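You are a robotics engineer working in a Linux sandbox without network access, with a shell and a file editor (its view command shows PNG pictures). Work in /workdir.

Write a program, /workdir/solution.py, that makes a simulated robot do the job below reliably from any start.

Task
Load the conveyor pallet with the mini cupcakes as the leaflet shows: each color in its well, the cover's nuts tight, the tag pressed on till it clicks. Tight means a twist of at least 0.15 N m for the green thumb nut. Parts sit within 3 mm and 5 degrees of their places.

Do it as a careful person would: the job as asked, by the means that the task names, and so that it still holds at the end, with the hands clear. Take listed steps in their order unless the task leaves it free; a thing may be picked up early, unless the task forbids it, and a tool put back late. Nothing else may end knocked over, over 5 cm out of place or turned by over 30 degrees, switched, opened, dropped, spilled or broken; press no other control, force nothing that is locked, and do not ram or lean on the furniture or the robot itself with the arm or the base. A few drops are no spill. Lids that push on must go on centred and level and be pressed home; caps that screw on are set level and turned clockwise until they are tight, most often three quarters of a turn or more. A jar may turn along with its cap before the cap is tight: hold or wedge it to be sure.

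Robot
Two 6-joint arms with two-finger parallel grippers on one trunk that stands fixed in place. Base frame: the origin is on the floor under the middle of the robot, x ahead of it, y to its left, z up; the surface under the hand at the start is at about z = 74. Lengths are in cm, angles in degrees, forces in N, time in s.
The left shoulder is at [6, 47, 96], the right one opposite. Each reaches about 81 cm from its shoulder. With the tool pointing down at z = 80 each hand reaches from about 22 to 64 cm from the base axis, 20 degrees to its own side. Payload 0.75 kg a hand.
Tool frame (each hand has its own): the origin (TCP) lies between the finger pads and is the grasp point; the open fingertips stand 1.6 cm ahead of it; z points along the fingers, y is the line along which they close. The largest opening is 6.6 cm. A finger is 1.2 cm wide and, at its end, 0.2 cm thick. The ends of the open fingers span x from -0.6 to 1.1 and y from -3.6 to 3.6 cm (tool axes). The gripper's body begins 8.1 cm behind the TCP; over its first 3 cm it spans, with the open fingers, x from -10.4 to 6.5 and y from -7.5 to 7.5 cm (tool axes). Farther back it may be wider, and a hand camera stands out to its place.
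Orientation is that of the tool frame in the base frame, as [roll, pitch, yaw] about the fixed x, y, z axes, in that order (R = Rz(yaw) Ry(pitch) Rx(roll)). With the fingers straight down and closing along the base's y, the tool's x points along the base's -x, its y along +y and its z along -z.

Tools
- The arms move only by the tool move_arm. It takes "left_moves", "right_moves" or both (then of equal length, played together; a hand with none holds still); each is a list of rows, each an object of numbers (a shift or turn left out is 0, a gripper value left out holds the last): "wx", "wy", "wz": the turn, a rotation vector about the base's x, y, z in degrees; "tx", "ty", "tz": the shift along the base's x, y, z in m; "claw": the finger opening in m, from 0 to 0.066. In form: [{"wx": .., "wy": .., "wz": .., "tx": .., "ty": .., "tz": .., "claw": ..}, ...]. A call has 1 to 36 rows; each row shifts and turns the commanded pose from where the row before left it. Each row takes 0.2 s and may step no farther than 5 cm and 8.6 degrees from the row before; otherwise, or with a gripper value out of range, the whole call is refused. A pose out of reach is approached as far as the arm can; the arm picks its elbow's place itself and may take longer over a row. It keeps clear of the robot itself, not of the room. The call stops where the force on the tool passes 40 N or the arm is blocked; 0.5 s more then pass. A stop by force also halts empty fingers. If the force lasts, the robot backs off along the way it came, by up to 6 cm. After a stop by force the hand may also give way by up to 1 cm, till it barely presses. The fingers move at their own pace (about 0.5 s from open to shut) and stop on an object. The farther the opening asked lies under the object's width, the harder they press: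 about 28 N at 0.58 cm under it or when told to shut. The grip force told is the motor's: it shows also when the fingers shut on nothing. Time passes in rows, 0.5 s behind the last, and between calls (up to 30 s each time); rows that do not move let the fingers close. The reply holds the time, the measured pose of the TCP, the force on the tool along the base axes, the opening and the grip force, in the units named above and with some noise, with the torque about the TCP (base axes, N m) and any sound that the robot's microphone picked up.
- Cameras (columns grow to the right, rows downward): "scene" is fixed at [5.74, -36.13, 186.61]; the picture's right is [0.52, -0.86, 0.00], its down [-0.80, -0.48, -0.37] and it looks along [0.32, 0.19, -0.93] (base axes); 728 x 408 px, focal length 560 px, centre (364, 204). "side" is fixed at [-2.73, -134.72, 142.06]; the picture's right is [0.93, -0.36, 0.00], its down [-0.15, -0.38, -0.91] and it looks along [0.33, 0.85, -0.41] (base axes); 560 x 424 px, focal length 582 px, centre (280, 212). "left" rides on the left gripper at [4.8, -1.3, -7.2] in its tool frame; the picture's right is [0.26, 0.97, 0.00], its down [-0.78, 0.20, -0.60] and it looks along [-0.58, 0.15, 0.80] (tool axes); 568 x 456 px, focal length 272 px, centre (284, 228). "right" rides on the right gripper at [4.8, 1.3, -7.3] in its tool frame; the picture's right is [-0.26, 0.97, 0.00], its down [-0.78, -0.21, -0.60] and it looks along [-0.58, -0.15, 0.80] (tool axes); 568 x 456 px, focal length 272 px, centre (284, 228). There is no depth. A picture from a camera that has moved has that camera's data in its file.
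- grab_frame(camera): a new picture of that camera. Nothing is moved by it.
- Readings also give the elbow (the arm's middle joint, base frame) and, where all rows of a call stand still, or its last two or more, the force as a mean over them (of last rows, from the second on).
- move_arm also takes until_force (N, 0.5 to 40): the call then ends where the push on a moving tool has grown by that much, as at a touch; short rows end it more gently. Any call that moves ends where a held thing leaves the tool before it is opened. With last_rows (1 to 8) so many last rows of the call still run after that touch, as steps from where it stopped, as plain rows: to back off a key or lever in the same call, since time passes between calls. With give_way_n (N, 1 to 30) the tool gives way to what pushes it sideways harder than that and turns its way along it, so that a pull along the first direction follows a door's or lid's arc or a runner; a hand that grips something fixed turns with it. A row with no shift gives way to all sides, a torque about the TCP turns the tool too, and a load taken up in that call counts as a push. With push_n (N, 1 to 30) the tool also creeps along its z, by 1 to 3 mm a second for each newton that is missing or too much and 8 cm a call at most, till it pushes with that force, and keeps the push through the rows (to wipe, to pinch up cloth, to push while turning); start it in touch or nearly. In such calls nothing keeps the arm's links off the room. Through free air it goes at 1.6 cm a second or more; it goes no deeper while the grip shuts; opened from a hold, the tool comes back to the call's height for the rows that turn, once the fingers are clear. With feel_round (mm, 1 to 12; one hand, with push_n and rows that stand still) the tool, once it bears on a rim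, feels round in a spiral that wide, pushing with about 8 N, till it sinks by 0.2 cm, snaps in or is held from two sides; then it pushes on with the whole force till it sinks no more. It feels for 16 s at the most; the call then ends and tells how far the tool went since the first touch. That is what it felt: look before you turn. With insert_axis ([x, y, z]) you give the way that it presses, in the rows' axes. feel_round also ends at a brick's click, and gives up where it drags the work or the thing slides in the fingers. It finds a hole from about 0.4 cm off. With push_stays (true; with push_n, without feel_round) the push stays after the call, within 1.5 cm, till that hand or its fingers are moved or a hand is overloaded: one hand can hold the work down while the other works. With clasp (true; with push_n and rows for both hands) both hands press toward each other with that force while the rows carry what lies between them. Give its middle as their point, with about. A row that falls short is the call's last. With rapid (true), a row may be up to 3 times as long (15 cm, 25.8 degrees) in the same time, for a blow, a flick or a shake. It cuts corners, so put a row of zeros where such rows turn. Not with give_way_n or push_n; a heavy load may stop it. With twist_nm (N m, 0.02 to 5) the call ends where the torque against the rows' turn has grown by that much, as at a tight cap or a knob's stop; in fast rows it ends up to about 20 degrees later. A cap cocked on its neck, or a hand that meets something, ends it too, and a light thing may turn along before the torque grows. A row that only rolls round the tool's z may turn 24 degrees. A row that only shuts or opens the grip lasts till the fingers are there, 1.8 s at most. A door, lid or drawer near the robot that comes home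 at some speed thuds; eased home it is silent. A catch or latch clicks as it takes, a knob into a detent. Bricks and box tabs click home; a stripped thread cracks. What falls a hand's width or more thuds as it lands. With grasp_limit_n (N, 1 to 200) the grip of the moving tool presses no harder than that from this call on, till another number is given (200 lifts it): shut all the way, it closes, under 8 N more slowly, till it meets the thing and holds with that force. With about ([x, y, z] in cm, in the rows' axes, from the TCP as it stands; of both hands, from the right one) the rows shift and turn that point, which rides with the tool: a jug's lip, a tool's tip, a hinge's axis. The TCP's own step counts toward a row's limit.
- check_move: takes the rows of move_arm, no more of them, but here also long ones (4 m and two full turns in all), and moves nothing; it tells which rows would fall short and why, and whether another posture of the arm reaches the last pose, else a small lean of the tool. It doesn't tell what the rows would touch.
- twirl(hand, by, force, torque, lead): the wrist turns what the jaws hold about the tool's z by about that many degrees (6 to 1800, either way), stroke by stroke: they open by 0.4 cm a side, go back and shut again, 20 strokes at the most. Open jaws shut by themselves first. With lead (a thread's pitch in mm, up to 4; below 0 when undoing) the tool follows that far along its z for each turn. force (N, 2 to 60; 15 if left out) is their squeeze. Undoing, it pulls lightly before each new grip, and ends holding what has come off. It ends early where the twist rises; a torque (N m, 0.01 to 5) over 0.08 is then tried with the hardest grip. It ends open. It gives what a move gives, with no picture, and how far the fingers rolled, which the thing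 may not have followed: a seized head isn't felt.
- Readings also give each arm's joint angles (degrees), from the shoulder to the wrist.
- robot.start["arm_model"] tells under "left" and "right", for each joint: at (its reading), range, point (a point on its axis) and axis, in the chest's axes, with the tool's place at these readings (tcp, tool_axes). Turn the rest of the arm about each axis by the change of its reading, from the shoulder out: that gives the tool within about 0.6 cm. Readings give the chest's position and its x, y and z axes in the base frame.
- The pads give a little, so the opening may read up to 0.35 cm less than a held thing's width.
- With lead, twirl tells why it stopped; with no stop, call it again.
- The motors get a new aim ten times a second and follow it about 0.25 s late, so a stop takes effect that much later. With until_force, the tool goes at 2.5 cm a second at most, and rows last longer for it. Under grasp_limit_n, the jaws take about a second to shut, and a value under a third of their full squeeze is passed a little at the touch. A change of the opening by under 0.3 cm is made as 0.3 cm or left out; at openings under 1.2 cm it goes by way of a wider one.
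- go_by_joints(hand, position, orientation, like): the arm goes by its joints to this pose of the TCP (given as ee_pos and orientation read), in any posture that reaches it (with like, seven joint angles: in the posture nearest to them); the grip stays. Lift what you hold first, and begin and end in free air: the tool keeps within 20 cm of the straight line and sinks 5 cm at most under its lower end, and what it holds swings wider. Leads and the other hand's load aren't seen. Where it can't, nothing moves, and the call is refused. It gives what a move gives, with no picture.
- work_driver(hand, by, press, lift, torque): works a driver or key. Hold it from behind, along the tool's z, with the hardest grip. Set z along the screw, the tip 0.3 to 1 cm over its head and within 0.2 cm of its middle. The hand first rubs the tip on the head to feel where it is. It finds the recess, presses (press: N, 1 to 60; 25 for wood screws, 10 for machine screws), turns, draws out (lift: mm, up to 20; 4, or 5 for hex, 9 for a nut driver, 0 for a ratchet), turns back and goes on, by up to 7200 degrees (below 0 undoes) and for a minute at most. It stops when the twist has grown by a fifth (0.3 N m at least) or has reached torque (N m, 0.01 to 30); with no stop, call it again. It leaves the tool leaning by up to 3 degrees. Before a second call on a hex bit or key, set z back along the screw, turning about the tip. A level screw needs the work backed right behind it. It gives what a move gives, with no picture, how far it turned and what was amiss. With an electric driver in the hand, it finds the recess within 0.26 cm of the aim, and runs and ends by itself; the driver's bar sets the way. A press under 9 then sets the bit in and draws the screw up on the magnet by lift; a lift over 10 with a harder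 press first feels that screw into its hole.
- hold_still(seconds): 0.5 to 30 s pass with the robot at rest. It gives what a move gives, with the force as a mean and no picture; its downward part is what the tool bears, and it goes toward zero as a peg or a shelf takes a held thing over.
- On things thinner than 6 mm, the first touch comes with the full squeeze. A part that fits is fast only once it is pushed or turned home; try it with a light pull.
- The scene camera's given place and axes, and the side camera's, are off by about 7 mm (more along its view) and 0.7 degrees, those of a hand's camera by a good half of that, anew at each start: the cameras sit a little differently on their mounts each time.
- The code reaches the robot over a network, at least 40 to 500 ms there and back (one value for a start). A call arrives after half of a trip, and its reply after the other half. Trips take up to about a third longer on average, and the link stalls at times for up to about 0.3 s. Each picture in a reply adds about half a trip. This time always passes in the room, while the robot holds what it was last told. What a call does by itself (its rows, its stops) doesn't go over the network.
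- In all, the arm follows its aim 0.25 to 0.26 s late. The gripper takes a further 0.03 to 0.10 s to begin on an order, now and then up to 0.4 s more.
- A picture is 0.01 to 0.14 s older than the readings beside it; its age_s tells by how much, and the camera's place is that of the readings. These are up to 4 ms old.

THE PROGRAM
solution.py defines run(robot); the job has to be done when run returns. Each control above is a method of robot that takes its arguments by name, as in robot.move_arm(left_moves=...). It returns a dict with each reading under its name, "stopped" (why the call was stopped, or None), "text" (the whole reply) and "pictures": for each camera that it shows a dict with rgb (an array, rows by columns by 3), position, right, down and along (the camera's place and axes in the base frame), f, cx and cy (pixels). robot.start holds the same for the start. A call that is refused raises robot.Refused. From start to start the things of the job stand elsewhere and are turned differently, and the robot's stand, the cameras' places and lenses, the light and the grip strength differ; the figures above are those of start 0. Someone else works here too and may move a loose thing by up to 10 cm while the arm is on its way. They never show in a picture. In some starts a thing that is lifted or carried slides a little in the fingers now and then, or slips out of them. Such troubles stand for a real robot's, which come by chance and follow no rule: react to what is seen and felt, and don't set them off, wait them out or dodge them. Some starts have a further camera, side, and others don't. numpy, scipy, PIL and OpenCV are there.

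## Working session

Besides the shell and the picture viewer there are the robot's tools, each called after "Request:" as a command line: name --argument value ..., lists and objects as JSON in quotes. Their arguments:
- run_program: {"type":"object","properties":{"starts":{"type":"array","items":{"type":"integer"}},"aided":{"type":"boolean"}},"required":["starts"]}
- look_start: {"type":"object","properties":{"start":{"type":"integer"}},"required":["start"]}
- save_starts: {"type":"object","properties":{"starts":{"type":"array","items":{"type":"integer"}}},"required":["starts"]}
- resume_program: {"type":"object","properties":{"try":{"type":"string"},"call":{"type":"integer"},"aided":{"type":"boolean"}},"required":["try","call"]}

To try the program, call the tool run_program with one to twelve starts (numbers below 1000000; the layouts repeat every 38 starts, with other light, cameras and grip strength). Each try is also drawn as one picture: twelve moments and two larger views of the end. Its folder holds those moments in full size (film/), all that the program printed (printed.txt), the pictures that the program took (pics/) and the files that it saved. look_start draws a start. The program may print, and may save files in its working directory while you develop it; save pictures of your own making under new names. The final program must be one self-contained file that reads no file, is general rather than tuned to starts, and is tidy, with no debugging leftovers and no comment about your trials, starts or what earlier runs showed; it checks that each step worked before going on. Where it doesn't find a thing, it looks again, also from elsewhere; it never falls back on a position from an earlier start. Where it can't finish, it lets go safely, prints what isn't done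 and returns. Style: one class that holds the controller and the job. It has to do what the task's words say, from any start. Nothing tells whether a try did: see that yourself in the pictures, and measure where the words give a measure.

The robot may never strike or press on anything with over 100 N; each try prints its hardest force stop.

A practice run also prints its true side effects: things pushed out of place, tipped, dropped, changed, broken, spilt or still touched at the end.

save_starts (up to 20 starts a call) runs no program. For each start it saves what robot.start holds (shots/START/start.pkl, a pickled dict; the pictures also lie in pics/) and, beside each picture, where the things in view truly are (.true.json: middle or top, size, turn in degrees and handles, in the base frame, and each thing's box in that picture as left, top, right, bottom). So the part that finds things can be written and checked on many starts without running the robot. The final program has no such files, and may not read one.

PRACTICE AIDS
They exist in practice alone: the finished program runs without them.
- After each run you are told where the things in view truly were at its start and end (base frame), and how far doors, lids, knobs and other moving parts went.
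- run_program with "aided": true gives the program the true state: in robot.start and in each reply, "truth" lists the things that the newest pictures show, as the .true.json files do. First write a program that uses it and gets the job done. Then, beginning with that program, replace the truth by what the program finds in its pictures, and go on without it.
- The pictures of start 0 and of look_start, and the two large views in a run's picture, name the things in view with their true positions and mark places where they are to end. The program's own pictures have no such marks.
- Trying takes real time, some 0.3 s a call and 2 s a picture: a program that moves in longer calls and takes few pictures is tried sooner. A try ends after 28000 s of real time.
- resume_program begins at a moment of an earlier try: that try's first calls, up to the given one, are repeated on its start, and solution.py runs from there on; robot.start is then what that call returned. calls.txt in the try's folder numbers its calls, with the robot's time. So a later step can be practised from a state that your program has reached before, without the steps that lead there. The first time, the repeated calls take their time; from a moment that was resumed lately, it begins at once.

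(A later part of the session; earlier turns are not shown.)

```bash
cd /workdir && ls -la . src && cat mk.sh && cat src/10_head.py src/20_geom.py src/30_vision.py
```

```text
.:
total 230404
drwxr-xr-x  8 agent agent      4096 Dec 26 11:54 .
drwxr-xr-x 22 root  root       4096 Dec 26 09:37 ..
-rw-r--r--  1 agent agent       944 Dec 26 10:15 a1.py
-rw-r--r--  1 agent agent       924 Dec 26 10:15 a10.py
-rw-r--r--  1 agent agent       790 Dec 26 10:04 a2.py
-rw-r--r--  1 agent agent      2580 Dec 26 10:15 a3.py
-rw-r--r--  1 agent agent      1100 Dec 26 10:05 a4.py
-rw-r--r--  1 agent agent      1667 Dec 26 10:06 a5.py
-rw-r--r--  1 agent agent      1062 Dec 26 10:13 a6.py
-rw-r--r--  1 agent agent      1113 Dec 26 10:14 a7.py
-rw-r--r--  1 agent agent       576 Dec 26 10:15 a8.py
-rw-r--r--  1 agent agent      1476 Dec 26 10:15 a9.py
-rw-r--r--  1 agent agent      4656 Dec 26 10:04 an.py
-rw-r--r--  1 agent agent       893 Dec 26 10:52 b1.py
-rw-r--r--  1 agent agent      3400 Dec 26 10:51 b2.py
-rw-r--r--  1 agent agent       738 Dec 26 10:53 c1.py
-rw-r--r--  1 agent agent       187 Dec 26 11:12 c2.py
-rw-r--r--  1 agent agent      1191 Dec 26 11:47 c3.py
-rw-r--r--  1 agent agent      1103 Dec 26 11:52 c4.py
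-rw-r--r--  1 agent agent      1366 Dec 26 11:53 c5.py
-rw-r--r--  1 agent agent       820 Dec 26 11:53 c6.py
-rw-r--r--  1 agent agent        91 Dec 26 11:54 c7.py
-rw-r--r--  1 agent agent      2149 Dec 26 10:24 e1.py
-rw-r--r--  1 agent agent       911 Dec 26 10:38 e2.py
-rw-r--r--  1 agent agent      1465 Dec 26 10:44 e3.py
-rw-r--r--  1 agent agent      2105 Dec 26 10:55 e4.py
-rw-r--r--  1 agent agent      2392 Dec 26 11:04 e5.py
-rw-r--r--  1 agent agent      2459 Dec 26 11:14 e6.py
-rw-r--r--  1 agent agent       329 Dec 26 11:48 e7.py
-rw-r--r--  1 agent agent      7030 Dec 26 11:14 exp_base.py
-rw-r--r--  1 agent agent      1857 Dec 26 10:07 exp_head.py
-rw-r--r--  1 agent agent 122948987 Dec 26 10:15 fits.pkl
-rw-r--r--  1 agent agent      2164 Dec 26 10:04 kin.py
-rw-r--r--  1 agent agent       862 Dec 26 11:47 lib0.py
-rwxr-xr-x  1 agent agent        92 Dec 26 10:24 mk.sh
-rw-r--r--  1 agent agent       639 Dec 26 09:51 mont.py
-rw-r--r--  1 agent agent  46654037 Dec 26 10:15 oviews.pkl
drwxr-xr-x  2 agent agent      4096 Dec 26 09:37 pics
-rw-r--r--  1 agent agent      1046 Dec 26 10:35 plot.py
drwxr-xr-x 33 agent agent      4096 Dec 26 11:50 runs
drwxr-xr-x 40 agent agent      4096 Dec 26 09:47 shots
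-rw-r--r--  1 agent agent     38441 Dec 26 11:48 solution.py
drwxr-xr-x  2 agent agent      4096 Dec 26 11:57 src
drwxr-xr-x  3 agent agent      4096 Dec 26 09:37 start0
-rw-r--r--  1 agent agent       536 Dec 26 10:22 t1.py
-rw-r--r--  1 agent agent      2484 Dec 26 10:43 tools.py
drwxr-xr-x  2 agent agent      4096 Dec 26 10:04 v
-rw-r--r--  1 agent agent  66092683 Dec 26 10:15 views.pkl
-rw-r--r--  1 agent agent       776 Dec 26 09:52 zoom.py

src:
total 72
drwxr-xr-x 2 agent agent  4096 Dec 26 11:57 .
drwxr-xr-x 8 agent agent  4096 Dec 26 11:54 ..
-rw-r--r-- 1 agent agent  1215 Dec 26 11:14 10_head.py
-rw-r--r-- 1 agent agent  6369 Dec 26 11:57 20_geom.py
-rw-r--r-- 1 agent agent  3398 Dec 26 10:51 30_vision.py
-rw-r--r-- 1 agent agent  5646 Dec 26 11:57 40_parts.py
-rw-r--r-- 1 agent agent  5283 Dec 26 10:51 45_fit.py
-rw-r--r-- 1 agent agent  4482 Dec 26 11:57 47_find.py
-rw-r--r-- 1 agent agent  5426 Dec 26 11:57 48_room.py
-rw-r--r-- 1 agent agent 14502 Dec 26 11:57 50_core.py
#!/bin/bash
# mk.sh experiment.py  -> solution.py
cat src/*.py exp_base.py $1 > solution.py
"""Loads the conveyor pallet with mini cupcakes, as its leaflet shows.

Lengths are in cm and angles in radians unless a name says otherwise. A pose is a 4 x 4 matrix.
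"""
from types import SimpleNamespace

import cv2
import numpy as np
from scipy.spatial.transform import Rotation

inv, norm, rad = np.linalg.inv, np.linalg.norm, np.radians

TABLE = 74.0
HANDS = ("left", "right")
SIDE = {"left": 1.0, "right": -1.0}
SHOULDER = {hand: np.array([6.0, 47.0 * SIDE[hand], 96.0]) for hand in HANDS}
UPPER_ARM, FOREARM, HAND_LENGTH = np.array([6.0, 0.0, 30.0]), 30.0, 20.0
REACH = 59.6                      # shoulder to wrist, with the elbow still a little bent
OPEN = 6.6
DOWN = np.diag([-1.0, 1.0, -1.0])
UP = np.array([0.0, 0.0, 1.0])

DRIFT = np.array([0.06, 0.06, 0.08, 0.15, 0.15, 0.12])     # degrees that a joint's error wanders with the posture
SAG = rad([0.0, 0.145, 0.135, 1.0, 0.75, 0.0])             # per N m of the arm's own weight
FRICTION = rad([0.27, 0.25, 0.29, 0.06, 0.13, 0.21])
LOAD_FRICTION = rad([0.0, 0.05, 0.02, 0.0, 0.0, 0.0])

SLACK_HELD = np.r_[0.3, 0.3, 0.3, rad([4.0, 4.0, 3.0])]    # how far a thing may have shifted unnoticed
SLACK_RESTING = np.r_[0.6, 0.6, 0.0, rad([0.0, 0.0, 3.0])]

# ---------------------------------------------------------------- geometry

def rot(vector):
    return cv2.Rodrigues(np.asarray(vector, float))[0]


def rot_z(angle):
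    return rot([0.0, 0.0, angle])


def rot_vector(matrix):
    return Rotation.from_matrix(matrix[:3, :3]).as_rotvec()


def frame(place=(0, 0, 0), turn=np.eye(3)):
    pose = np.eye(4)
    pose[:3, :3], pose[:3, 3] = turn, place
    return pose


def upright(place, yaw=0.0):
    return frame(place, rot_z(yaw))


def yaw_of(pose):
    return np.arctan2(pose[1, 0], pose[0, 0])


def wrap(angle, period=2 * np.pi):
    return (angle + period / 2) % period - period / 2


def apply(pose, points):
    return np.asarray(points, float) @ pose[:3, :3].T + pose[:3, 3]


def raised(pose, by):
    return frame(UP * by) @ pose


def backed(pose, by):
    return pose @ frame(-UP * by)


def nudge(step):
    return frame(step[:3], rot(step[3:]))


def twists(pose):
    """Maps a small step in the pose's own axes to a twist about the base frame's origin."""
    turn = pose[:3, :3]
    return np.block([[turn, np.cross(pose[:3, 3], turn.T).T], [np.zeros((3, 3)), turn]])


def tool_pose(place, heading, lean=0.0):
    """Fingers down, the camera behind them as seen along the heading, the tips leaning ahead."""
    return frame(place, rot_z(heading) @ rot([0.0, -lean, 0.0]) @ DOWN)


def bearing(hand, place):
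    offset = np.asarray(place)[:2] - SHOULDER[hand][:2]
    return np.arctan2(offset[1], offset[0])


def away(hand, pose):
    return norm(pose[:2, 3] - SHOULDER[hand][:2])


def nearest_hand(pose):
    return min(HANDS, key=lambda hand: away(hand, pose))


def lean_for(hand, pose):
    """Roughly the degrees by which the hand has to lean to reach there."""
    return np.degrees(np.arcsin(np.clip((away(hand, pose) - 57.5) / HAND_LENGTH, 0, 1)))


# ---------------------------------------------------------------- kinematics

def forward(hand, joints):
    """The tool's pose, and each joint's axis and a point on it."""
    pose, axes, points = frame(SHOULDER[hand]), [], []
    links = (0 * UP, UPPER_ARM, 0 * UP, FOREARM * UP, 0 * UP, HAND_LENGTH * UP)
    for angle, axis, link in zip(joints, (2, 1, 1, 2, 1, 2), links):
        axes.append(pose[:3, axis])
        points.append(pose[:3, 3])
        pose = pose @ frame(turn=rot(angle * np.eye(3)[axis])) @ frame(link)
    return pose, np.array(axes), np.array(points)


def wrist_of(pose):
    return pose[:3, 3] - HAND_LENGTH * pose[:3, 2]


def inverse(hand, pose):
    offset = wrist_of(pose) - SHOULDER[hand]
    upper, crook = norm(UPPER_ARM), np.arctan2(UPPER_ARM[0], UPPER_ARM[2])
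    bend = np.arccos(np.clip((offset @ offset - upper ** 2 - FOREARM ** 2) / (2 * upper * FOREARM), -1, 1))
    swing = np.arctan2(offset[1], offset[0])
    lift = (np.arctan2(norm(offset[:2]), offset[2]) - crook
            - np.arctan2(FOREARM * np.sin(bend), upper + FOREARM * np.cos(bend)))
    rest = (rot_z(swing) @ rot([0.0, lift + bend + crook, 0.0])).T @ pose[:3, :3]
    return np.array([swing, lift, bend + crook, np.arctan2(rest[1, 2], rest[0, 2]),
                     np.arccos(np.clip(rest[2, 2], -1, 1)), np.arctan2(rest[2, 1], -rest[2, 0])])


def reachable(hand, pose, spare=0.0):
    if not 22 < norm(wrist_of(pose) - SHOULDER[hand]) < REACH - spare:
        return False
    joints = np.degrees(inverse(hand, pose))
    return joints[1] < 66 and abs(joints[3]) < 100 and 12 < joints[4] < 120 and abs(joints[5]) < 165


def jacobian(hand, joints):
    """The TCP's shift and turn for each joint."""
    pose, axes, points = forward(hand, joints)
    return np.vstack([np.cross(axes, pose[:3, 3] - points).T, axes.T])


def pose_error(goal, pose):
    return np.r_[goal[:3, 3] - pose[:3, 3], rot_vector(goal[:3, :3] @ pose[:3, :3].T)]


def row_of(step):
    return dict(zip(("tx", "ty", "tz", "wx", "wy", "wz"), np.r_[step[:3] / 100, np.degrees(step[3:])].tolist()))


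def gravity_torques(hand, joints):
    """Rough torques of the arm's own weight on its joints, in N m."""
    pose, axes, points = forward(hand, joints)
    masses = (((points[1] + points[2]) / 2, 2), ((points[2] + points[4]) / 2, 4),
              (0.55 * points[4] + 0.45 * pose[:3, 3], 6))
    torques = np.zeros(6)
    for centre, count in masses:
        torques[:count] += (axes[:count] * np.cross(centre - points[:count], -0.09 * UP)).sum(1)
    return torques


def read_joints(hand, reply):
    """The joint angles, refined by the finer reading of the tool's pose."""
    mirror = -SIDE[hand]
    joints = rad(np.delete(reply[hand + "_joint angles"], 2)) * [mirror, 1, 1, mirror, 1, mirror]
    read = frame(reply[hand + "_ee_pos"],
                 Rotation.from_euler("xyz", reply[hand + "_orientation"], degrees=True).as_matrix())
    weight = 1 / np.r_[[0.01] * 3, [0.0006] * 3]
    rows = np.vstack([weight[:, None] * jacobian(hand, joints), np.eye(6) / 0.0006])
    wanted = np.r_[weight * pose_error(read, forward(hand, joints)[0]), np.zeros(6)]
    return joints + np.linalg.lstsq(rows, wanted, rcond=None)[0]


def path_between(hand, start, goal, step):
    """Poses from start to goal, eased at both ends; the hand turns the way that its wrist can."""
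    def angles(pose):
        heading, pitch, roll = Rotation.from_matrix(pose[:3, :3] @ DOWN).as_euler("ZYX")
        swing = bearing(hand, wrist_of(pose))
        return np.array([swing + wrap(heading - swing), pitch, roll])
    first, turn = angles(start), angles(goal) - angles(start)
    shift = goal[:3, 3] - start[:3, 3]
    count = int(np.ceil(1.25 * max(norm(shift) / step, norm(turn) / rad(2.0 * step + 0.5), 0.1)))
    pace = np.minimum(np.minimum(np.arange(count) + 1, count - np.arange(count)), max(1, count // 5))
    nearest = min(26, *(norm((wrist_of(pose) - SHOULDER[hand])[:2]) for pose in (start, goal)))
    poses = []
    for part in np.cumsum(pace) / pace.sum():
        pose = frame(start[:3, 3] + part * shift,
                     Rotation.from_euler("ZYX", first + part * turn).as_matrix() @ DOWN)
        offset = wrist_of(pose) - SHOULDER[hand]
        radius = np.clip(norm(offset[:2]), nearest, np.sqrt((REACH + 0.4) ** 2 - offset[2] ** 2))
        pose[:2, 3] += offset[:2] * (radius / norm(offset[:2]) - 1)
        poses.append(pose)
    return poses


PARKED = {hand: tool_pose([1, 19.5 * SIDE[hand], 100], rad(-100) * SIDE[hand]) for hand in HANDS}

# ---------------------------------------------------------------- pictures

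def project(picture, points):
    """Pixels of points given in the camera's axes."""
    depth = np.maximum(points[..., 2:], 0.5)
    return picture["f"] * points[..., :2] / depth + [picture["cx"] - 0.5, picture["cy"] - 0.5]


def sample(image, pixels):
    pixels = np.asarray(pixels, np.float32)
    return cv2.remap(image, pixels[..., 0], pixels[..., 1], cv2.INTER_LINEAR, borderMode=cv2.BORDER_REPLICATE)


def tint(rgb, name):
    """One plane of a picture in which things of the named colour stand out, on a like scale for all."""
    red, green, blue = np.moveaxis(np.asarray(rgb, np.float32), -1, 0)
    level = red + green + blue + 45
    if name == "light":
        return np.sqrt(level / 810)
    if name == "cream":
        return np.sqrt(level / 810) + (2 * red - green - blue) / level
    return {"blue": 1.5 * (blue - red), "green": 2 * green - red - blue, "orange": 1.2 * (red - blue),
            "red": 2 * red - green - blue}[name] / level


def ring(x, y, radius, count=None):
    count = count or max(12, int(radius * 16))
    angles = 2 * np.pi * np.arange(count) / count
    return np.stack([x + radius * np.cos(angles), y + radius * np.sin(angles)], 1)


def rounded(corners, step=0.4):
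    """The outline of a polygon whose corners are given as x, y and radius, counter-clockwise."""
    corners = np.array(corners, float)
    points = []
    for before, (*corner, radius), after in zip(np.roll(corners, 1, 0), corners, np.roll(corners, -1, 0)):
        back, ahead = [(other[:2] - corner) / norm(other[:2] - corner) for other in (before, after)]
        for angle in np.linspace(0, np.pi / 2, 5 if radius else 1):
            points.append(corner + radius * (back * (1 - np.sin(angle)) + ahead * (1 - np.cos(angle))))
    return np.concatenate([np.linspace(a, b, int(np.ceil(norm(b - a) / step)), endpoint=False)
                           for a, b in zip(points, points[1:] + points[:1])])


def flat_edge(outline, z):
    """The middles and the lengthwise steps of a closed outline; the thing lies to the left of each step."""
    steps = np.roll(outline, -1, 0) - outline
    return np.c_[outline + steps / 2, np.full(len(steps), z)], np.c_[steps, np.zeros(len(steps))]


def plate_edge(outline, low, high, eye):
    """The silhouette of a plate: its lower edge where the side faces the eye, else its upper edge."""
    points, steps = flat_edge(outline, high)
    points[(np.cross(steps, UP) * (eye - points)).sum(1) > 0, 2] = low
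    return points, steps


def round_edge(profile, eye, x=0.0, y=0.0):
    """The silhouette of a convex body of revolution, given as pairs of radius and height."""
    points = np.concatenate([np.c_[ring(x, y, radius, 32), np.full(32, z)] for radius, z in profile])
    along = points.mean(0) - eye
    across = np.cross(along, [0.6, 0.8, 0.01])
    axes = np.array([v / norm(v) for v in (across, np.cross(along, across), along)])
    seen = (points - eye) @ axes.T
    order = cv2.convexHull((1000 * seen[:, :2] / seen[:, 2:]).astype(np.float32), clockwise=True, returnPoints=False)
    hull = points[order[:, 0]]
    hull = np.concatenate([np.linspace(a, b, int(np.ceil(norm(b - a) / 0.3)), endpoint=False)
                           for a, b in zip(hull, np.roll(hull, -1, 0))])
    steps = np.roll(hull, -1, 0) - hull
    return hull + steps / 2, steps
```

```bash
cd /workdir && cat src/40_parts.py src/45_fit.py
```

```text
# ---------------------------------------------------------------- the parts
# A part's frame lies in the middle of its underside; the pallet's x follows its arrow. A solid is an upright
# prism with round corners: x, y, half length, half width, corner radius, bottom, top.

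PALLET_TOP = 1.0
STUDS = ((13.7, 0.0), (-13.7, 0.0))
STUD_TOP = 3.8
PIN, PIN_TOP = (13.8, -5.6), 2.0
SEAT = {"cupcake": PALLET_TOP, "tag": 1.2, "nest": 1.95, "cover": 2.52, "nut": 3.0}      # heights over the table
ARROW = rounded([(-15.4, -5.77, 0), (-12.97, -5.77, 0), (-12.97, -6.68, 0), (-11.0, -5.2, 0),
                 (-12.97, -3.72, 0), (-12.97, -4.6, 0), (-15.4, -4.6, 0)])
PALLET_OUTLINE = rounded([(16, 7.8, 1.2), (-16, 7.8, 1.2), (-16, -7.8, 1.2), (16, -7.8, 1.2)])
HALF_PLATE = [(10.4, -7, 1), (10.4, -1.7, 0), (15.4, -1.7, 1), (15.4, 1.7, 1), (10.4, 1.7, 0), (10.4, 7, 1)]
PLATE_OUTLINE = rounded(HALF_PLATE + [(-x, -y, radius) for x, y, radius in HALF_PLATE])
EAR_HOLES = [ring(x, y, 0.35)[::-1] for x, y in STUDS]
WELLS = ((-6.8, 3.4, "pink"), (0.0, 3.4, "white"), (6.8, 3.4, "brown"),          # the leaflet's step 3
         (-6.8, -3.4, "white"), (0.0, -3.4, "brown"), (6.8, -3.4, "pink"))       # and its step 4
PARTS = ([("nest", None), ("pallet", None), ("leaflet", None), ("cover", None), ("tag", "orange")]
         + [("nut", "green")] * 2 + [("cupcake", colour) for _, _, colour in WELLS])
PROFILES = {                                                                    # radius and height
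    "cupcake": ((1.7, 0), (2.26, 2.3), (1.9, 3.87), (1.2, 4.5), (0.45, 5.05)),
    "nut": ((1.15, 0), (1.37, 0.4), (1.37, 1.43), (1.12, 1.6)),
    "tag": ((1.2, 0), (1.2, 1.72), (1.12, 1.8)),
    "knob": ((1.6, 6.2), (1.6, 7.5), (1.5, 7.65)),
}
ROUGHNESS = {"cupcake": 0.1, "nut": 0.03, "leaflet": 0.15}
COLOURS = {                       # against the table: least and most brightness, red over green, green over blue
    "pink": (1.6, 9.0, 0.38, -0.09), "white": (1.9, 9.0, 0.04, 0.06), "brown": (0.6, 0.95, 0.25, 0.08),
    "green": (1.1, 2.0, -0.6, 0.57), "orange": (1.3, 3.0, 0.62, 0.48),
}
LEAFLET_SLOPE = 0.51              # its frame lies in the middle of its foot, and it leans back along y
SOLIDS = {
    "pallet": [(0, 0, 16, 7.8, 1.2, 0, 1.0)] + [(x, y, 0.3, 0.3, 0.3, 1, STUD_TOP) for x, y in STUDS]
              + [(x, y, 0.8, 0.8, 0.8, 1, 1.9) for x, y in STUDS],
    "nest": [(0, 0, 10.4, 7, 1, 0, 0.45), (0, 0, 15.4, 1.7, 1, 0, 0.45), (0, 0, 2.5, 0.6, 0.1, 0, 3.6)],
    "cover": [(0, 0, 9.9, 6.5, 1, 0, 6.2), (0, 0, 10.4, 7, 1, 0, 0.3), (0, 0, 15.4, 1.7, 1, 0, 0.3),
              (0, 0, 1.6, 1.6, 1.6, 6, 7.8)],
    "cupcake": [(0, 0, 2.25, 2.25, 2.25, 0, 4.0), (0, 0, 1.4, 1.4, 1.4, 0, 5.3)],
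    "nut": [(0, 0, 1.37, 1.37, 1.37, 0, 1.6)],
    "tag": [(0, 0, 1.2, 1.2, 1.2, 0, 1.8)],
    "leaflet": [(0, LEAFLET_SLOPE * z + 4, 21, 4, 0, 0, z + 3) for z in range(0, 27, 3)],
}

# The corners of a finger's two convex pieces in the tool's axes, with y counted from its inner face.
FINGER = [np.array([(x, y, z) for x, thick, z in corners for y in (0, thick)]) for corners in (
    ((0.8, 0.15, 1.55), (-0.2, 0.15, 1.55), (2.0, 2.0, -3.0), (-2.8, 2.3, -4.3), (-2.8, 2.3, -5.2)),
    ((2.3, 2.2, -3.2), (2.9, 2.3, -3.9), (2.9, 2.3, -5.0), (2.5, 2.3, -6.5), (-2.5, 2.3, -6.5), (-2.8, 2.3, -4.3)))]


def distance_to(solids, points):
    """How far each point lies outside the solids; below zero inside."""
    nearest = np.full(points.shape[:-1], np.inf)
    for x, y, half_x, half_y, radius, low, high in solids:
        flat = np.abs(points[..., :2] - (x, y)) - (half_x - radius, half_y - radius)
        side = norm(np.maximum(flat, 0), axis=-1) + np.minimum(flat.max(-1), 0) - radius
        over = np.abs(points[..., 2] - (low + high) / 2) - (high - low) / 2
        outside = np.hypot(np.maximum(side, 0), np.maximum(over, 0))
        nearest = np.minimum(nearest, outside + np.minimum(np.maximum(side, over), 0))
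    return nearest


def edges_of(thing, eye):
    """A part's edges as seen from the eye: for each the tint that is high inside it, points and steps."""
    if thing.kind == "pallet":
        return [("light", *flat_edge(outline, PALLET_TOP)) for outline in (PALLET_OUTLINE, ARROW[::-1])]
    if thing.kind == "leaflet":
        points, steps = flat_edge(rounded([(-21, 0, 0), (21, 0, 0), (21, 8, 0), (-21, 8, 0)]), 0.0)
        points[:, 2], steps[:, 2] = points[:, 1] / LEAFLET_SLOPE, steps[:, 1] / LEAFLET_SLOPE
        return [("light", points[points[:, 1] < 7.9], steps[points[:, 1] < 7.9])]
    if thing.kind == "nest":
        wells = [ring(x, y, 2.17)[::-1] for x, y, _ in WELLS]
        return [("blue", *plate_edge(outline, 0, 0.45, eye)) for outline in [PLATE_OUTLINE] + wells]
    if thing.kind == "cover":
        return ([("light", *flat_edge(outline, 0.15)) for outline in [PLATE_OUTLINE] + EAR_HOLES]
                + [("light", *round_edge(PROFILES["knob"], eye))])
    points, steps = round_edge(PROFILES[thing.kind], eye)
    clear = points[:, 2] > (2.0 if thing.kind == "cupcake" else -1.0)
    name = {"green": "green", "orange": "orange", "white": "cream"}.get(thing.colour, "red")
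    return [(name, points[clear], steps[clear])]


def finger_mask(picture, mount, opening):
    """Where a hand's own fingers stand in its picture."""
    mask = np.zeros(picture["rgb"].shape[:2], np.uint8)
    for side in (-1, 1):
        for piece in FINGER:
            corners = apply(inv(mount), (piece + [0, opening / 2, 0]) * [1, side, 1])
            cv2.fillConvexPoly(mask, cv2.convexHull(project(picture, corners).round().astype(np.int32)), 1)
    return cv2.dilate(mask, np.ones((9, 9), np.uint8))


def fit_edges(picture, thing, pose, doubt, hidden):
    """Fits a part's edges to the picture, from its expected pose in the camera's axes and that pose's
    covariance. Gives the fitted pose, what the edges tell about it, and how much of them was found."""
    height, width = picture["rgb"].shape[:2]
    planes = {}

    def visible_edges(pose):
        parts = edges_of(thing, inv(pose)[:3, 3])
        names = np.concatenate([[name] * len(points) for name, points, _ in parts])
        points, steps = (np.concatenate([part[k] for part in parts]) for k in (1, 2))
        seen = apply(pose, points)
        pixels = project(picture, seen)
        keep = (seen[:, 2] > 2) & (np.abs(pixels - [width / 2, height / 2]) < [width / 2 - 4, height / 2 - 4]).all(1)
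        keep[keep] = ~hidden(points[keep], pixels[keep], pose)
        names, points, steps, seen, pixels = (a[keep] for a in (names, points, steps, seen, pixels))
        along = project(picture, apply(pose, points + steps / 2)) - project(picture, apply(pose, points - steps / 2))
        length = norm(along, axis=1) + 1e-9
        lens = np.concatenate([np.broadcast_to(np.eye(2), (len(seen), 2, 2)), -seen[:, :2, None] / seen[:, 2:, None]], 2)
        shift = picture["f"] / seen[:, 2:, None] * lens @ pose[:3, :3]
        for name in set(names) - set(planes):
            planes[name] = tint(picture["rgb"], name)
        return SimpleNamespace(names=names, pixels=pixels, length=length, along=along / length[:, None],
                               out=along[:, ::-1] * [-1, 1] / length[:, None],
                               slope=np.concatenate([shift, np.cross(points[:, None], shift)], 2))

    def read(images, edge, pixels):
        values = np.zeros(pixels.shape[:-1], np.float32)
        for name in set(edge.names):
            values[edge.names == name] = sample(images[name], pixels[edge.names == name])
        return values

    def spread_of(edge, doubt):
        return np.sqrt(np.einsum("nai,ij,naj->n", edge.slope, doubt, edge.slope).mean())

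    edge = visible_edges(pose)
    if len(edge.names) < 8:
        return None
    rough = ROUGHNESS.get(thing.kind, 0.0) * picture["f"] / pose[2, 3]
    expected, step, cloud = pose, np.zeros(6), doubt
    chance = np.random.default_rng(0)
    for _ in range(5):
        spread = spread_of(edge, cloud)
        if spread < 1.5:
            break
        blur = np.clip(spread / 5, 1.0, 4.0)
        soft = {name: cv2.GaussianBlur(plane, (0, 0), blur) for name, plane in planes.items()}
        tries = step + chance.multivariate_normal(np.zeros(6), 1.5 * cloud, 3000, check_valid="ignore")
        pixels = edge.pixels[:, None] + (edge.slope @ tries.T).transpose(0, 2, 1)
        reach = 1.3 * blur * edge.out[:, None]
        drop = np.clip(read(soft, edge, pixels - reach) - read(soft, edge, pixels + reach), -0.05, 0.15)
        score = np.sqrt(edge.length) @ drop
        best = tries[np.argsort(-score)[:12]]
        step, cloud = best[:3].mean(0), 0.5 * np.cov(best.T) + 0.06 * cloud
    pose = expected @ nudge(step)
    firmness = inv(doubt + 1e-10 * np.eye(6))
    for radius in (7, 5, 3, 3, 2.5):
        radius += round(2 * rough)
        edge = visible_edges(pose)
        if len(edge.names) < 8:
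            return None
        offsets = np.arange(-radius - 1, radius + 1.1, 0.5)
        across = edge.pixels[:, None] + offsets[:, None] * edge.out[:, None]
        profile = sum(read(planes, edge, across + k * edge.along[:, None]) for k in (-1, 0, 1)) / 3
        drop, offsets = profile[:, :-4] - profile[:, 4:], offsets[2:-2]
        peak = np.clip(np.argmax(drop * np.exp(-0.5 * (offsets / radius) ** 2), 1), 1, len(offsets) - 2)
        before, strength, after = (drop[np.arange(len(peak)), peak + k] for k in (-1, 0, 1))
        miss = offsets[peak] + 0.5 * np.clip(0.5 * (before - after) / np.minimum(before - 2 * strength + after, -1e-6), -1, 1)
        found = strength > 0.025
        share = np.minimum(edge.length, 8) / max(8, np.minimum(edge.length, 8).sum() / (10 if rough else 40))
        rows = np.c_[np.einsum("na,nai->ni", edge.out, edge.slope), np.ones(len(miss))]
        off = own_step(expected, pose)
        scale, step = max(0.5, rough, radius / 4 - 0.1), np.zeros(7)
        for _ in range(3):
            weight = found * share / (scale ** 2 + (miss - rows @ step) ** 2)
            info, pull = rows.T @ (weight[:, None] * rows), rows.T @ (weight * miss)
            info[6, 6] += 0.4 ** -2
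            step = np.linalg.solve(info + np.pad(firmness, (0, 1)), pull - np.r_[firmness @ off, 0])
        fitted, pose = pose, pose @ nudge(step[:6])
    good = found & (np.abs(miss - rows @ step) < 1.2 + 1.5 * rough)
    return SimpleNamespace(pose=fitted, info=info[:6, :6] - np.outer(info[6, :6], info[6, :6]) / info[6, 6],
                           pull=pull[:6] - info[6, :6] * pull[6] / info[6, 6], surprise=off @ firmness @ off,
                           length=edge.length @ good, part=edge.length @ good / edge.length.sum(),
                           edge=edge, miss=miss - rows @ step, good=good, bias=step[6])


def own_step(start, goal):
    """The small step, in the start's own axes, that leads to the goal."""
    between = inv(start) @ goal
    return np.r_[between[:3, 3], rot_vector(between)]
```

```bash
cd /workdir && cat src/47_find.py src/48_room.py
```

```text
# ---------------------------------------------------------------- finding things on the table

CELL = 0.5
GRID = np.stack(np.meshgrid(np.arange(5, 95, CELL), np.arange(-85, 75, CELL), indexing="ij"), -1)
WORK_AREA = (np.abs(GRID - (46, -5)) < (33, 65)).all(-1)


def top_view(picture, eye, image, z):
    """The image as it falls on a plane so high over the table; zero where the camera doesn't see."""
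    pixels = project(picture, apply(inv(eye), np.dstack([GRID, np.full(GRID.shape[:2], TABLE + z)])))
    return cv2.remap(image.astype(np.float32), *np.moveaxis(pixels, -1, 0).astype(np.float32), cv2.INTER_LINEAR)


def cover_up(mask, picture, pose, solids):
    """Marks in the mask what the solids hide; the pose is theirs in the camera's axes."""
    for x, y, half_x, half_y, _, low, high in solids:
        corners = apply(pose, [(x + i * (half_x + 0.5), y + j * (half_y + 0.5), z)
                               for i in (-1, 1) for j in (-1, 1) for z in (low, high)])
        cv2.fillConvexPoly(mask, cv2.convexHull(project(picture, corners).round().astype(np.int32)), 1)


def find_by_outline(picture, eye, mask, thing):
    """The pose on the table at which a large part's outline matches best, in a list that may be empty."""
    layers, whole = [], 0.0
    for name, points, steps in edges_of(thing, 1000 * UP):
        if thing.kind == "cover":           # its ears and its knob show best
            steps = steps * np.where((np.abs(points[:, :1]) > 11) | (points[:, 2:] > 5), 3, 1)
        levels = 2.5 * np.round(points[:, 2] / 2.5) if np.ptp(points[:, 2]) > 2 else 0 * points[:, 2] + points[0, 2]
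        for z in set(levels):
            plane = cv2.GaussianBlur(top_view(picture, eye, tint(picture["rgb"], name), z), (0, 0), 0.8)
            seen = cv2.erode(top_view(picture, eye, 1 - mask, z), np.ones((5, 5))) > 0.99
            rise = np.array(np.gradient(plane)).transpose(1, 2, 0) @ [1, 1j]
            layers.append((np.fft.fft2(seen * rise / np.maximum(np.abs(rise), 0.012)),
                           points[levels == z, :2] @ [1, 1j], steps[levels == z, :2] @ [1j, -1]))
        whole += norm(steps[:, :2], axis=1).sum()
    best = ({"leaflet": 0.8, "cover": 0.52}.get(thing.kind, 0.6) * whole, [])
    for yaw in rad(np.arange(*{"pallet": (0, 360), "leaflet": (-135, -45)}.get(thing.kind, (0, 180)), 3)):
        spectrum = 0
        for rises, places, inward in layers:
            places, pattern = places * np.exp(1j * yaw) / CELL, np.zeros(GRID.shape[:2], complex)
            np.add.at(pattern, (places.real.round().astype(int), places.imag.round().astype(int)), inward)
            spectrum = spectrum + rises * np.fft.fft2(pattern * np.exp(1j * yaw)).conj()
        score = np.fft.ifft2(spectrum).real * WORK_AREA
        if score.max() > best[0]:
            best = (score.max(), [upright([*GRID[np.unravel_index(score.argmax(), score.shape)], TABLE], yaw)])
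    return best[1]


def find_by_colour(picture, eye, mask, thing):
    """The poses on the table of round patches of a small part's colour and size, the best first."""
    rgb = cv2.GaussianBlur(picture["rgb"].astype(np.float32), (0, 0), 0.7) + 1
    near = (np.abs(GRID - (45, -8)) < (20, 45)).all(-1) & (top_view(picture, eye, 1 - mask, 0) > 0.99)
    table = top_view(picture, eye, rgb, 0)[near]
    if len(table) < 500:
        return []
    rgb /= np.median(table[np.argsort(table.sum(1))[len(table) // 5:len(table) // 2]], 0)
    level, (least, most, *hue) = rgb.mean(2), COLOURS[thing.colour]
    stray = norm(-np.diff(rgb, axis=2) / level[..., None] - hue, axis=2) / (0.03 + 0.05 * least + 0.2 * norm(hue))
    likeness = np.exp(-0.5 * (stray ** 2 + (np.log(level / np.clip(level, least, most)) / 0.2) ** 2)) * (1 - mask)
    radius, z = {"cupcake": (2.0, 3.8), "nut": (1.3, 1.2), "tag": (1.2, 1.3)}[thing.kind]
    away = CELL * norm(np.mgrid[-8:9, -8:9], axis=0)
    disc, around = away < 0.85 * radius, np.abs(away - radius - 1.1) < 0.4
    score = cv2.filter2D(top_view(picture, eye, likeness, z), -1, disc / disc.sum() - 1.5 * around / around.sum())
    score *= WORK_AREA
    poses = []
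    while score.max() > 0.42 and len(poses) < 6:
        distance = norm(GRID - GRID[np.unravel_index(score.argmax(), score.shape)], axis=2)
        weight = np.maximum(score - 0.6 * score.max(), 0) * (distance < radius)
        poses.append(upright([*(GRID * weight[..., None]).sum((0, 1)) / weight.sum(), TABLE]))
        score[distance < 1.6 * radius] = 0
    return poses


# ---------------------------------------------------------------- grips and room for them

def grip_data(height, pad, width, opening, squeeze):
    """Where the pads meet the part: how high on it, and at which x and z of the tool."""
    return SimpleNamespace(height=height, pad=np.array([pad[0], 0, pad[1]]), width=width, opening=opening, squeeze=squeeze)


GRIPS = {
    "nest": grip_data(2.3, (0.3, 0.1), 1.2, 3.0, 200),
    "cover": grip_data(7.15, (0.3, 0.85), 3.15, 4.8, 200),
    "cupcake": grip_data(2.35, (0.25, 0.85), 4.5, 5.8, 4),
    "nut": grip_data(0.95, (0.05, 0.9), 2.65, 3.9, 15),
    "tag": grip_data(1.0, (0.25, 0.9), 2.35, 3.7, 15),
    "stud": grip_data(3.35, (0.3, 0.95), 0.6, 2.2, 200),
}
HEADINGS = rad(np.arange(0, 360, 15))
LEANS = np.arange(0, 49, 6)


def hold_for(kind, heading, lean):
    """The tool's pose in the axes of a part that it grips."""
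    return tool_pose(GRIPS[kind].height * UP, heading, rad(lean)) @ frame(-GRIPS[kind].pad)


def hand_points(opening):
    """Points on the fingers, the gripper's body, its camera and the wrist, in the tool's axes."""
    points = []
    for z in np.linspace(1.55, -6.5, 9):
        low, high, thick = (np.interp(z, (-4.3, 1.55), ends) for ends in ((-2.8, -0.2), (2.9, 0.8), (2.3, 0.2)))
        points += [((low + high) / 2 + along * (high - low) * part, side * (opening / 2 + out), z)
                   for side in (-1, 1) for part, out in ((0.5, 0), (0.32, thick)) for along in (-1, 0, 1)]
    for *xs, half_y, near, far in ((-2.5, 2.5, 7.5, 7.5, 10.5), (2.5, 6.5, 3.5, 7.2, 11), (-11, -2.5, 3.2, 9.7, 14),
                                   (-4.5, 4.5, 4.5, 14, 23)):
        points += [(x, y, -z) for x in np.linspace(*xs, 4) for y in np.linspace(-half_y, half_y, 5) for z in (near, far)]
    return np.array(points)


def footprint(kind):
    if kind == "leaflet":
        return flat_edge(rounded([(-21, 0, 0), (21, 0, 0), (21, 19, 0), (-21, 19, 0)], 1.5), 0)[0]
    outline = {"pallet": PALLET_OUTLINE, "nest": PLATE_OUTLINE, "cover": PLATE_OUTLINE}.get(kind)
    return flat_edge(ring(0, 0, SOLIDS[kind][0][2]) if outline is None else outline, 0)[0][::3]


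def gaps(poses, points, obstacles):
    """How near points that ride with the tool come, in any of the poses, to the table and to each obstacle.
    The farther a point is from the fingertips, the less sure its place, and the more room it is given."""
    margins = np.clip(0.08 * norm(points - 1.55 * UP, axis=1) - 0.25, 0, 0.7)
    points = np.array([apply(pose, points) for pose in poses])
    found = [(points[..., 2] - TABLE - margins).min()]
    for kind, pose in obstacles:
        local = apply(inv(pose), points)
        half = np.abs(np.array(SOLIDS[kind]))
        near = (np.abs(local[..., :2]) < (half[:, :2] + half[:, 2:4]).max(0) + 3).all(-1) & (local[..., 2] < half[:, 6].max() + 3)
        if near.any():
            found.append((distance_to(SOLIDS[kind], local[near]) - np.broadcast_to(margins, near.shape)[near]).min())
    return np.array(found)


def strain(hand, pose, opening, obstacles):
    """How awkward it is to come to the pose and leave it, straight up or along the fingers; inf if it can't be."""
    poses = [pose, raised(pose, 4), backed(pose, 9), raised(pose, 2), backed(pose, 2), backed(pose, 5)]
    if not all(reachable(hand, pose) for pose in poses[:3]):
        return np.inf
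    room = gaps(poses, hand_points(opening), obstacles)
    if room.min() < 0.08:
        return np.inf
    return 2 * (np.maximum(1.2 - room, 0) ** 2).sum() + (inverse(hand, pose)[5] / rad(110)) ** 2


def plan_carry(hand, kind, start, goal, obstacles, most_lean=48, facing=None):
    """The easiest way for the hand to take a part at the start and set it down at the goal (None: anywhere),
    or None. A round part may be set down turned by any angle, a plate by half a turn; facing fixes the tool's
    heading in the goal's axes."""
    headings = rad([0, 180]) if kind == "nest" else HEADINGS
    opening, best = GRIPS[kind].opening, SimpleNamespace(cost=np.inf)
    least = max(lean_for(hand, pose) for pose in (start, start if goal is None else goal)) - 8
    for lean in LEANS[(LEANS >= least) & (LEANS <= most_lean)]:
        cost = lean / 30 + (lean / 25) ** 2
        if cost > best.cost:
            break
        taking = [strain(hand, start @ hold_for(kind, heading, lean), opening, obstacles + [(kind, start)])
                  for heading in headings]
        if min(taking) == np.inf:
            continue
        for last in (headings if facing is None else [facing]):
            setting = 0 if goal is None else strain(hand, goal @ hold_for(kind, last, lean), opening, obstacles)
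            for first, effort in zip(headings, taking):
                fits = kind not in ("nest", "cover") or abs(wrap(last - first, np.pi)) < 0.01
                if fits and cost + effort + setting < best.cost:
                    best = SimpleNamespace(cost=cost + effort + setting, hand=hand, turn=last - first,
                                           hold=hold_for(kind, first, lean))
    return best if best.cost < np.inf else None


def sweep_gap(pallet, shifts, points):
    """How near the pallet comes to the points as it slides by each of the shifts."""
    places = points - np.linspace(0, 1, 9)[:, None, None, None] * np.asarray(shifts)[:, None]
    return distance_to([(0, 0, 16, 7.8, 1.2, -9, 9)], apply(inv(pallet), places)).min((0, 2))
```

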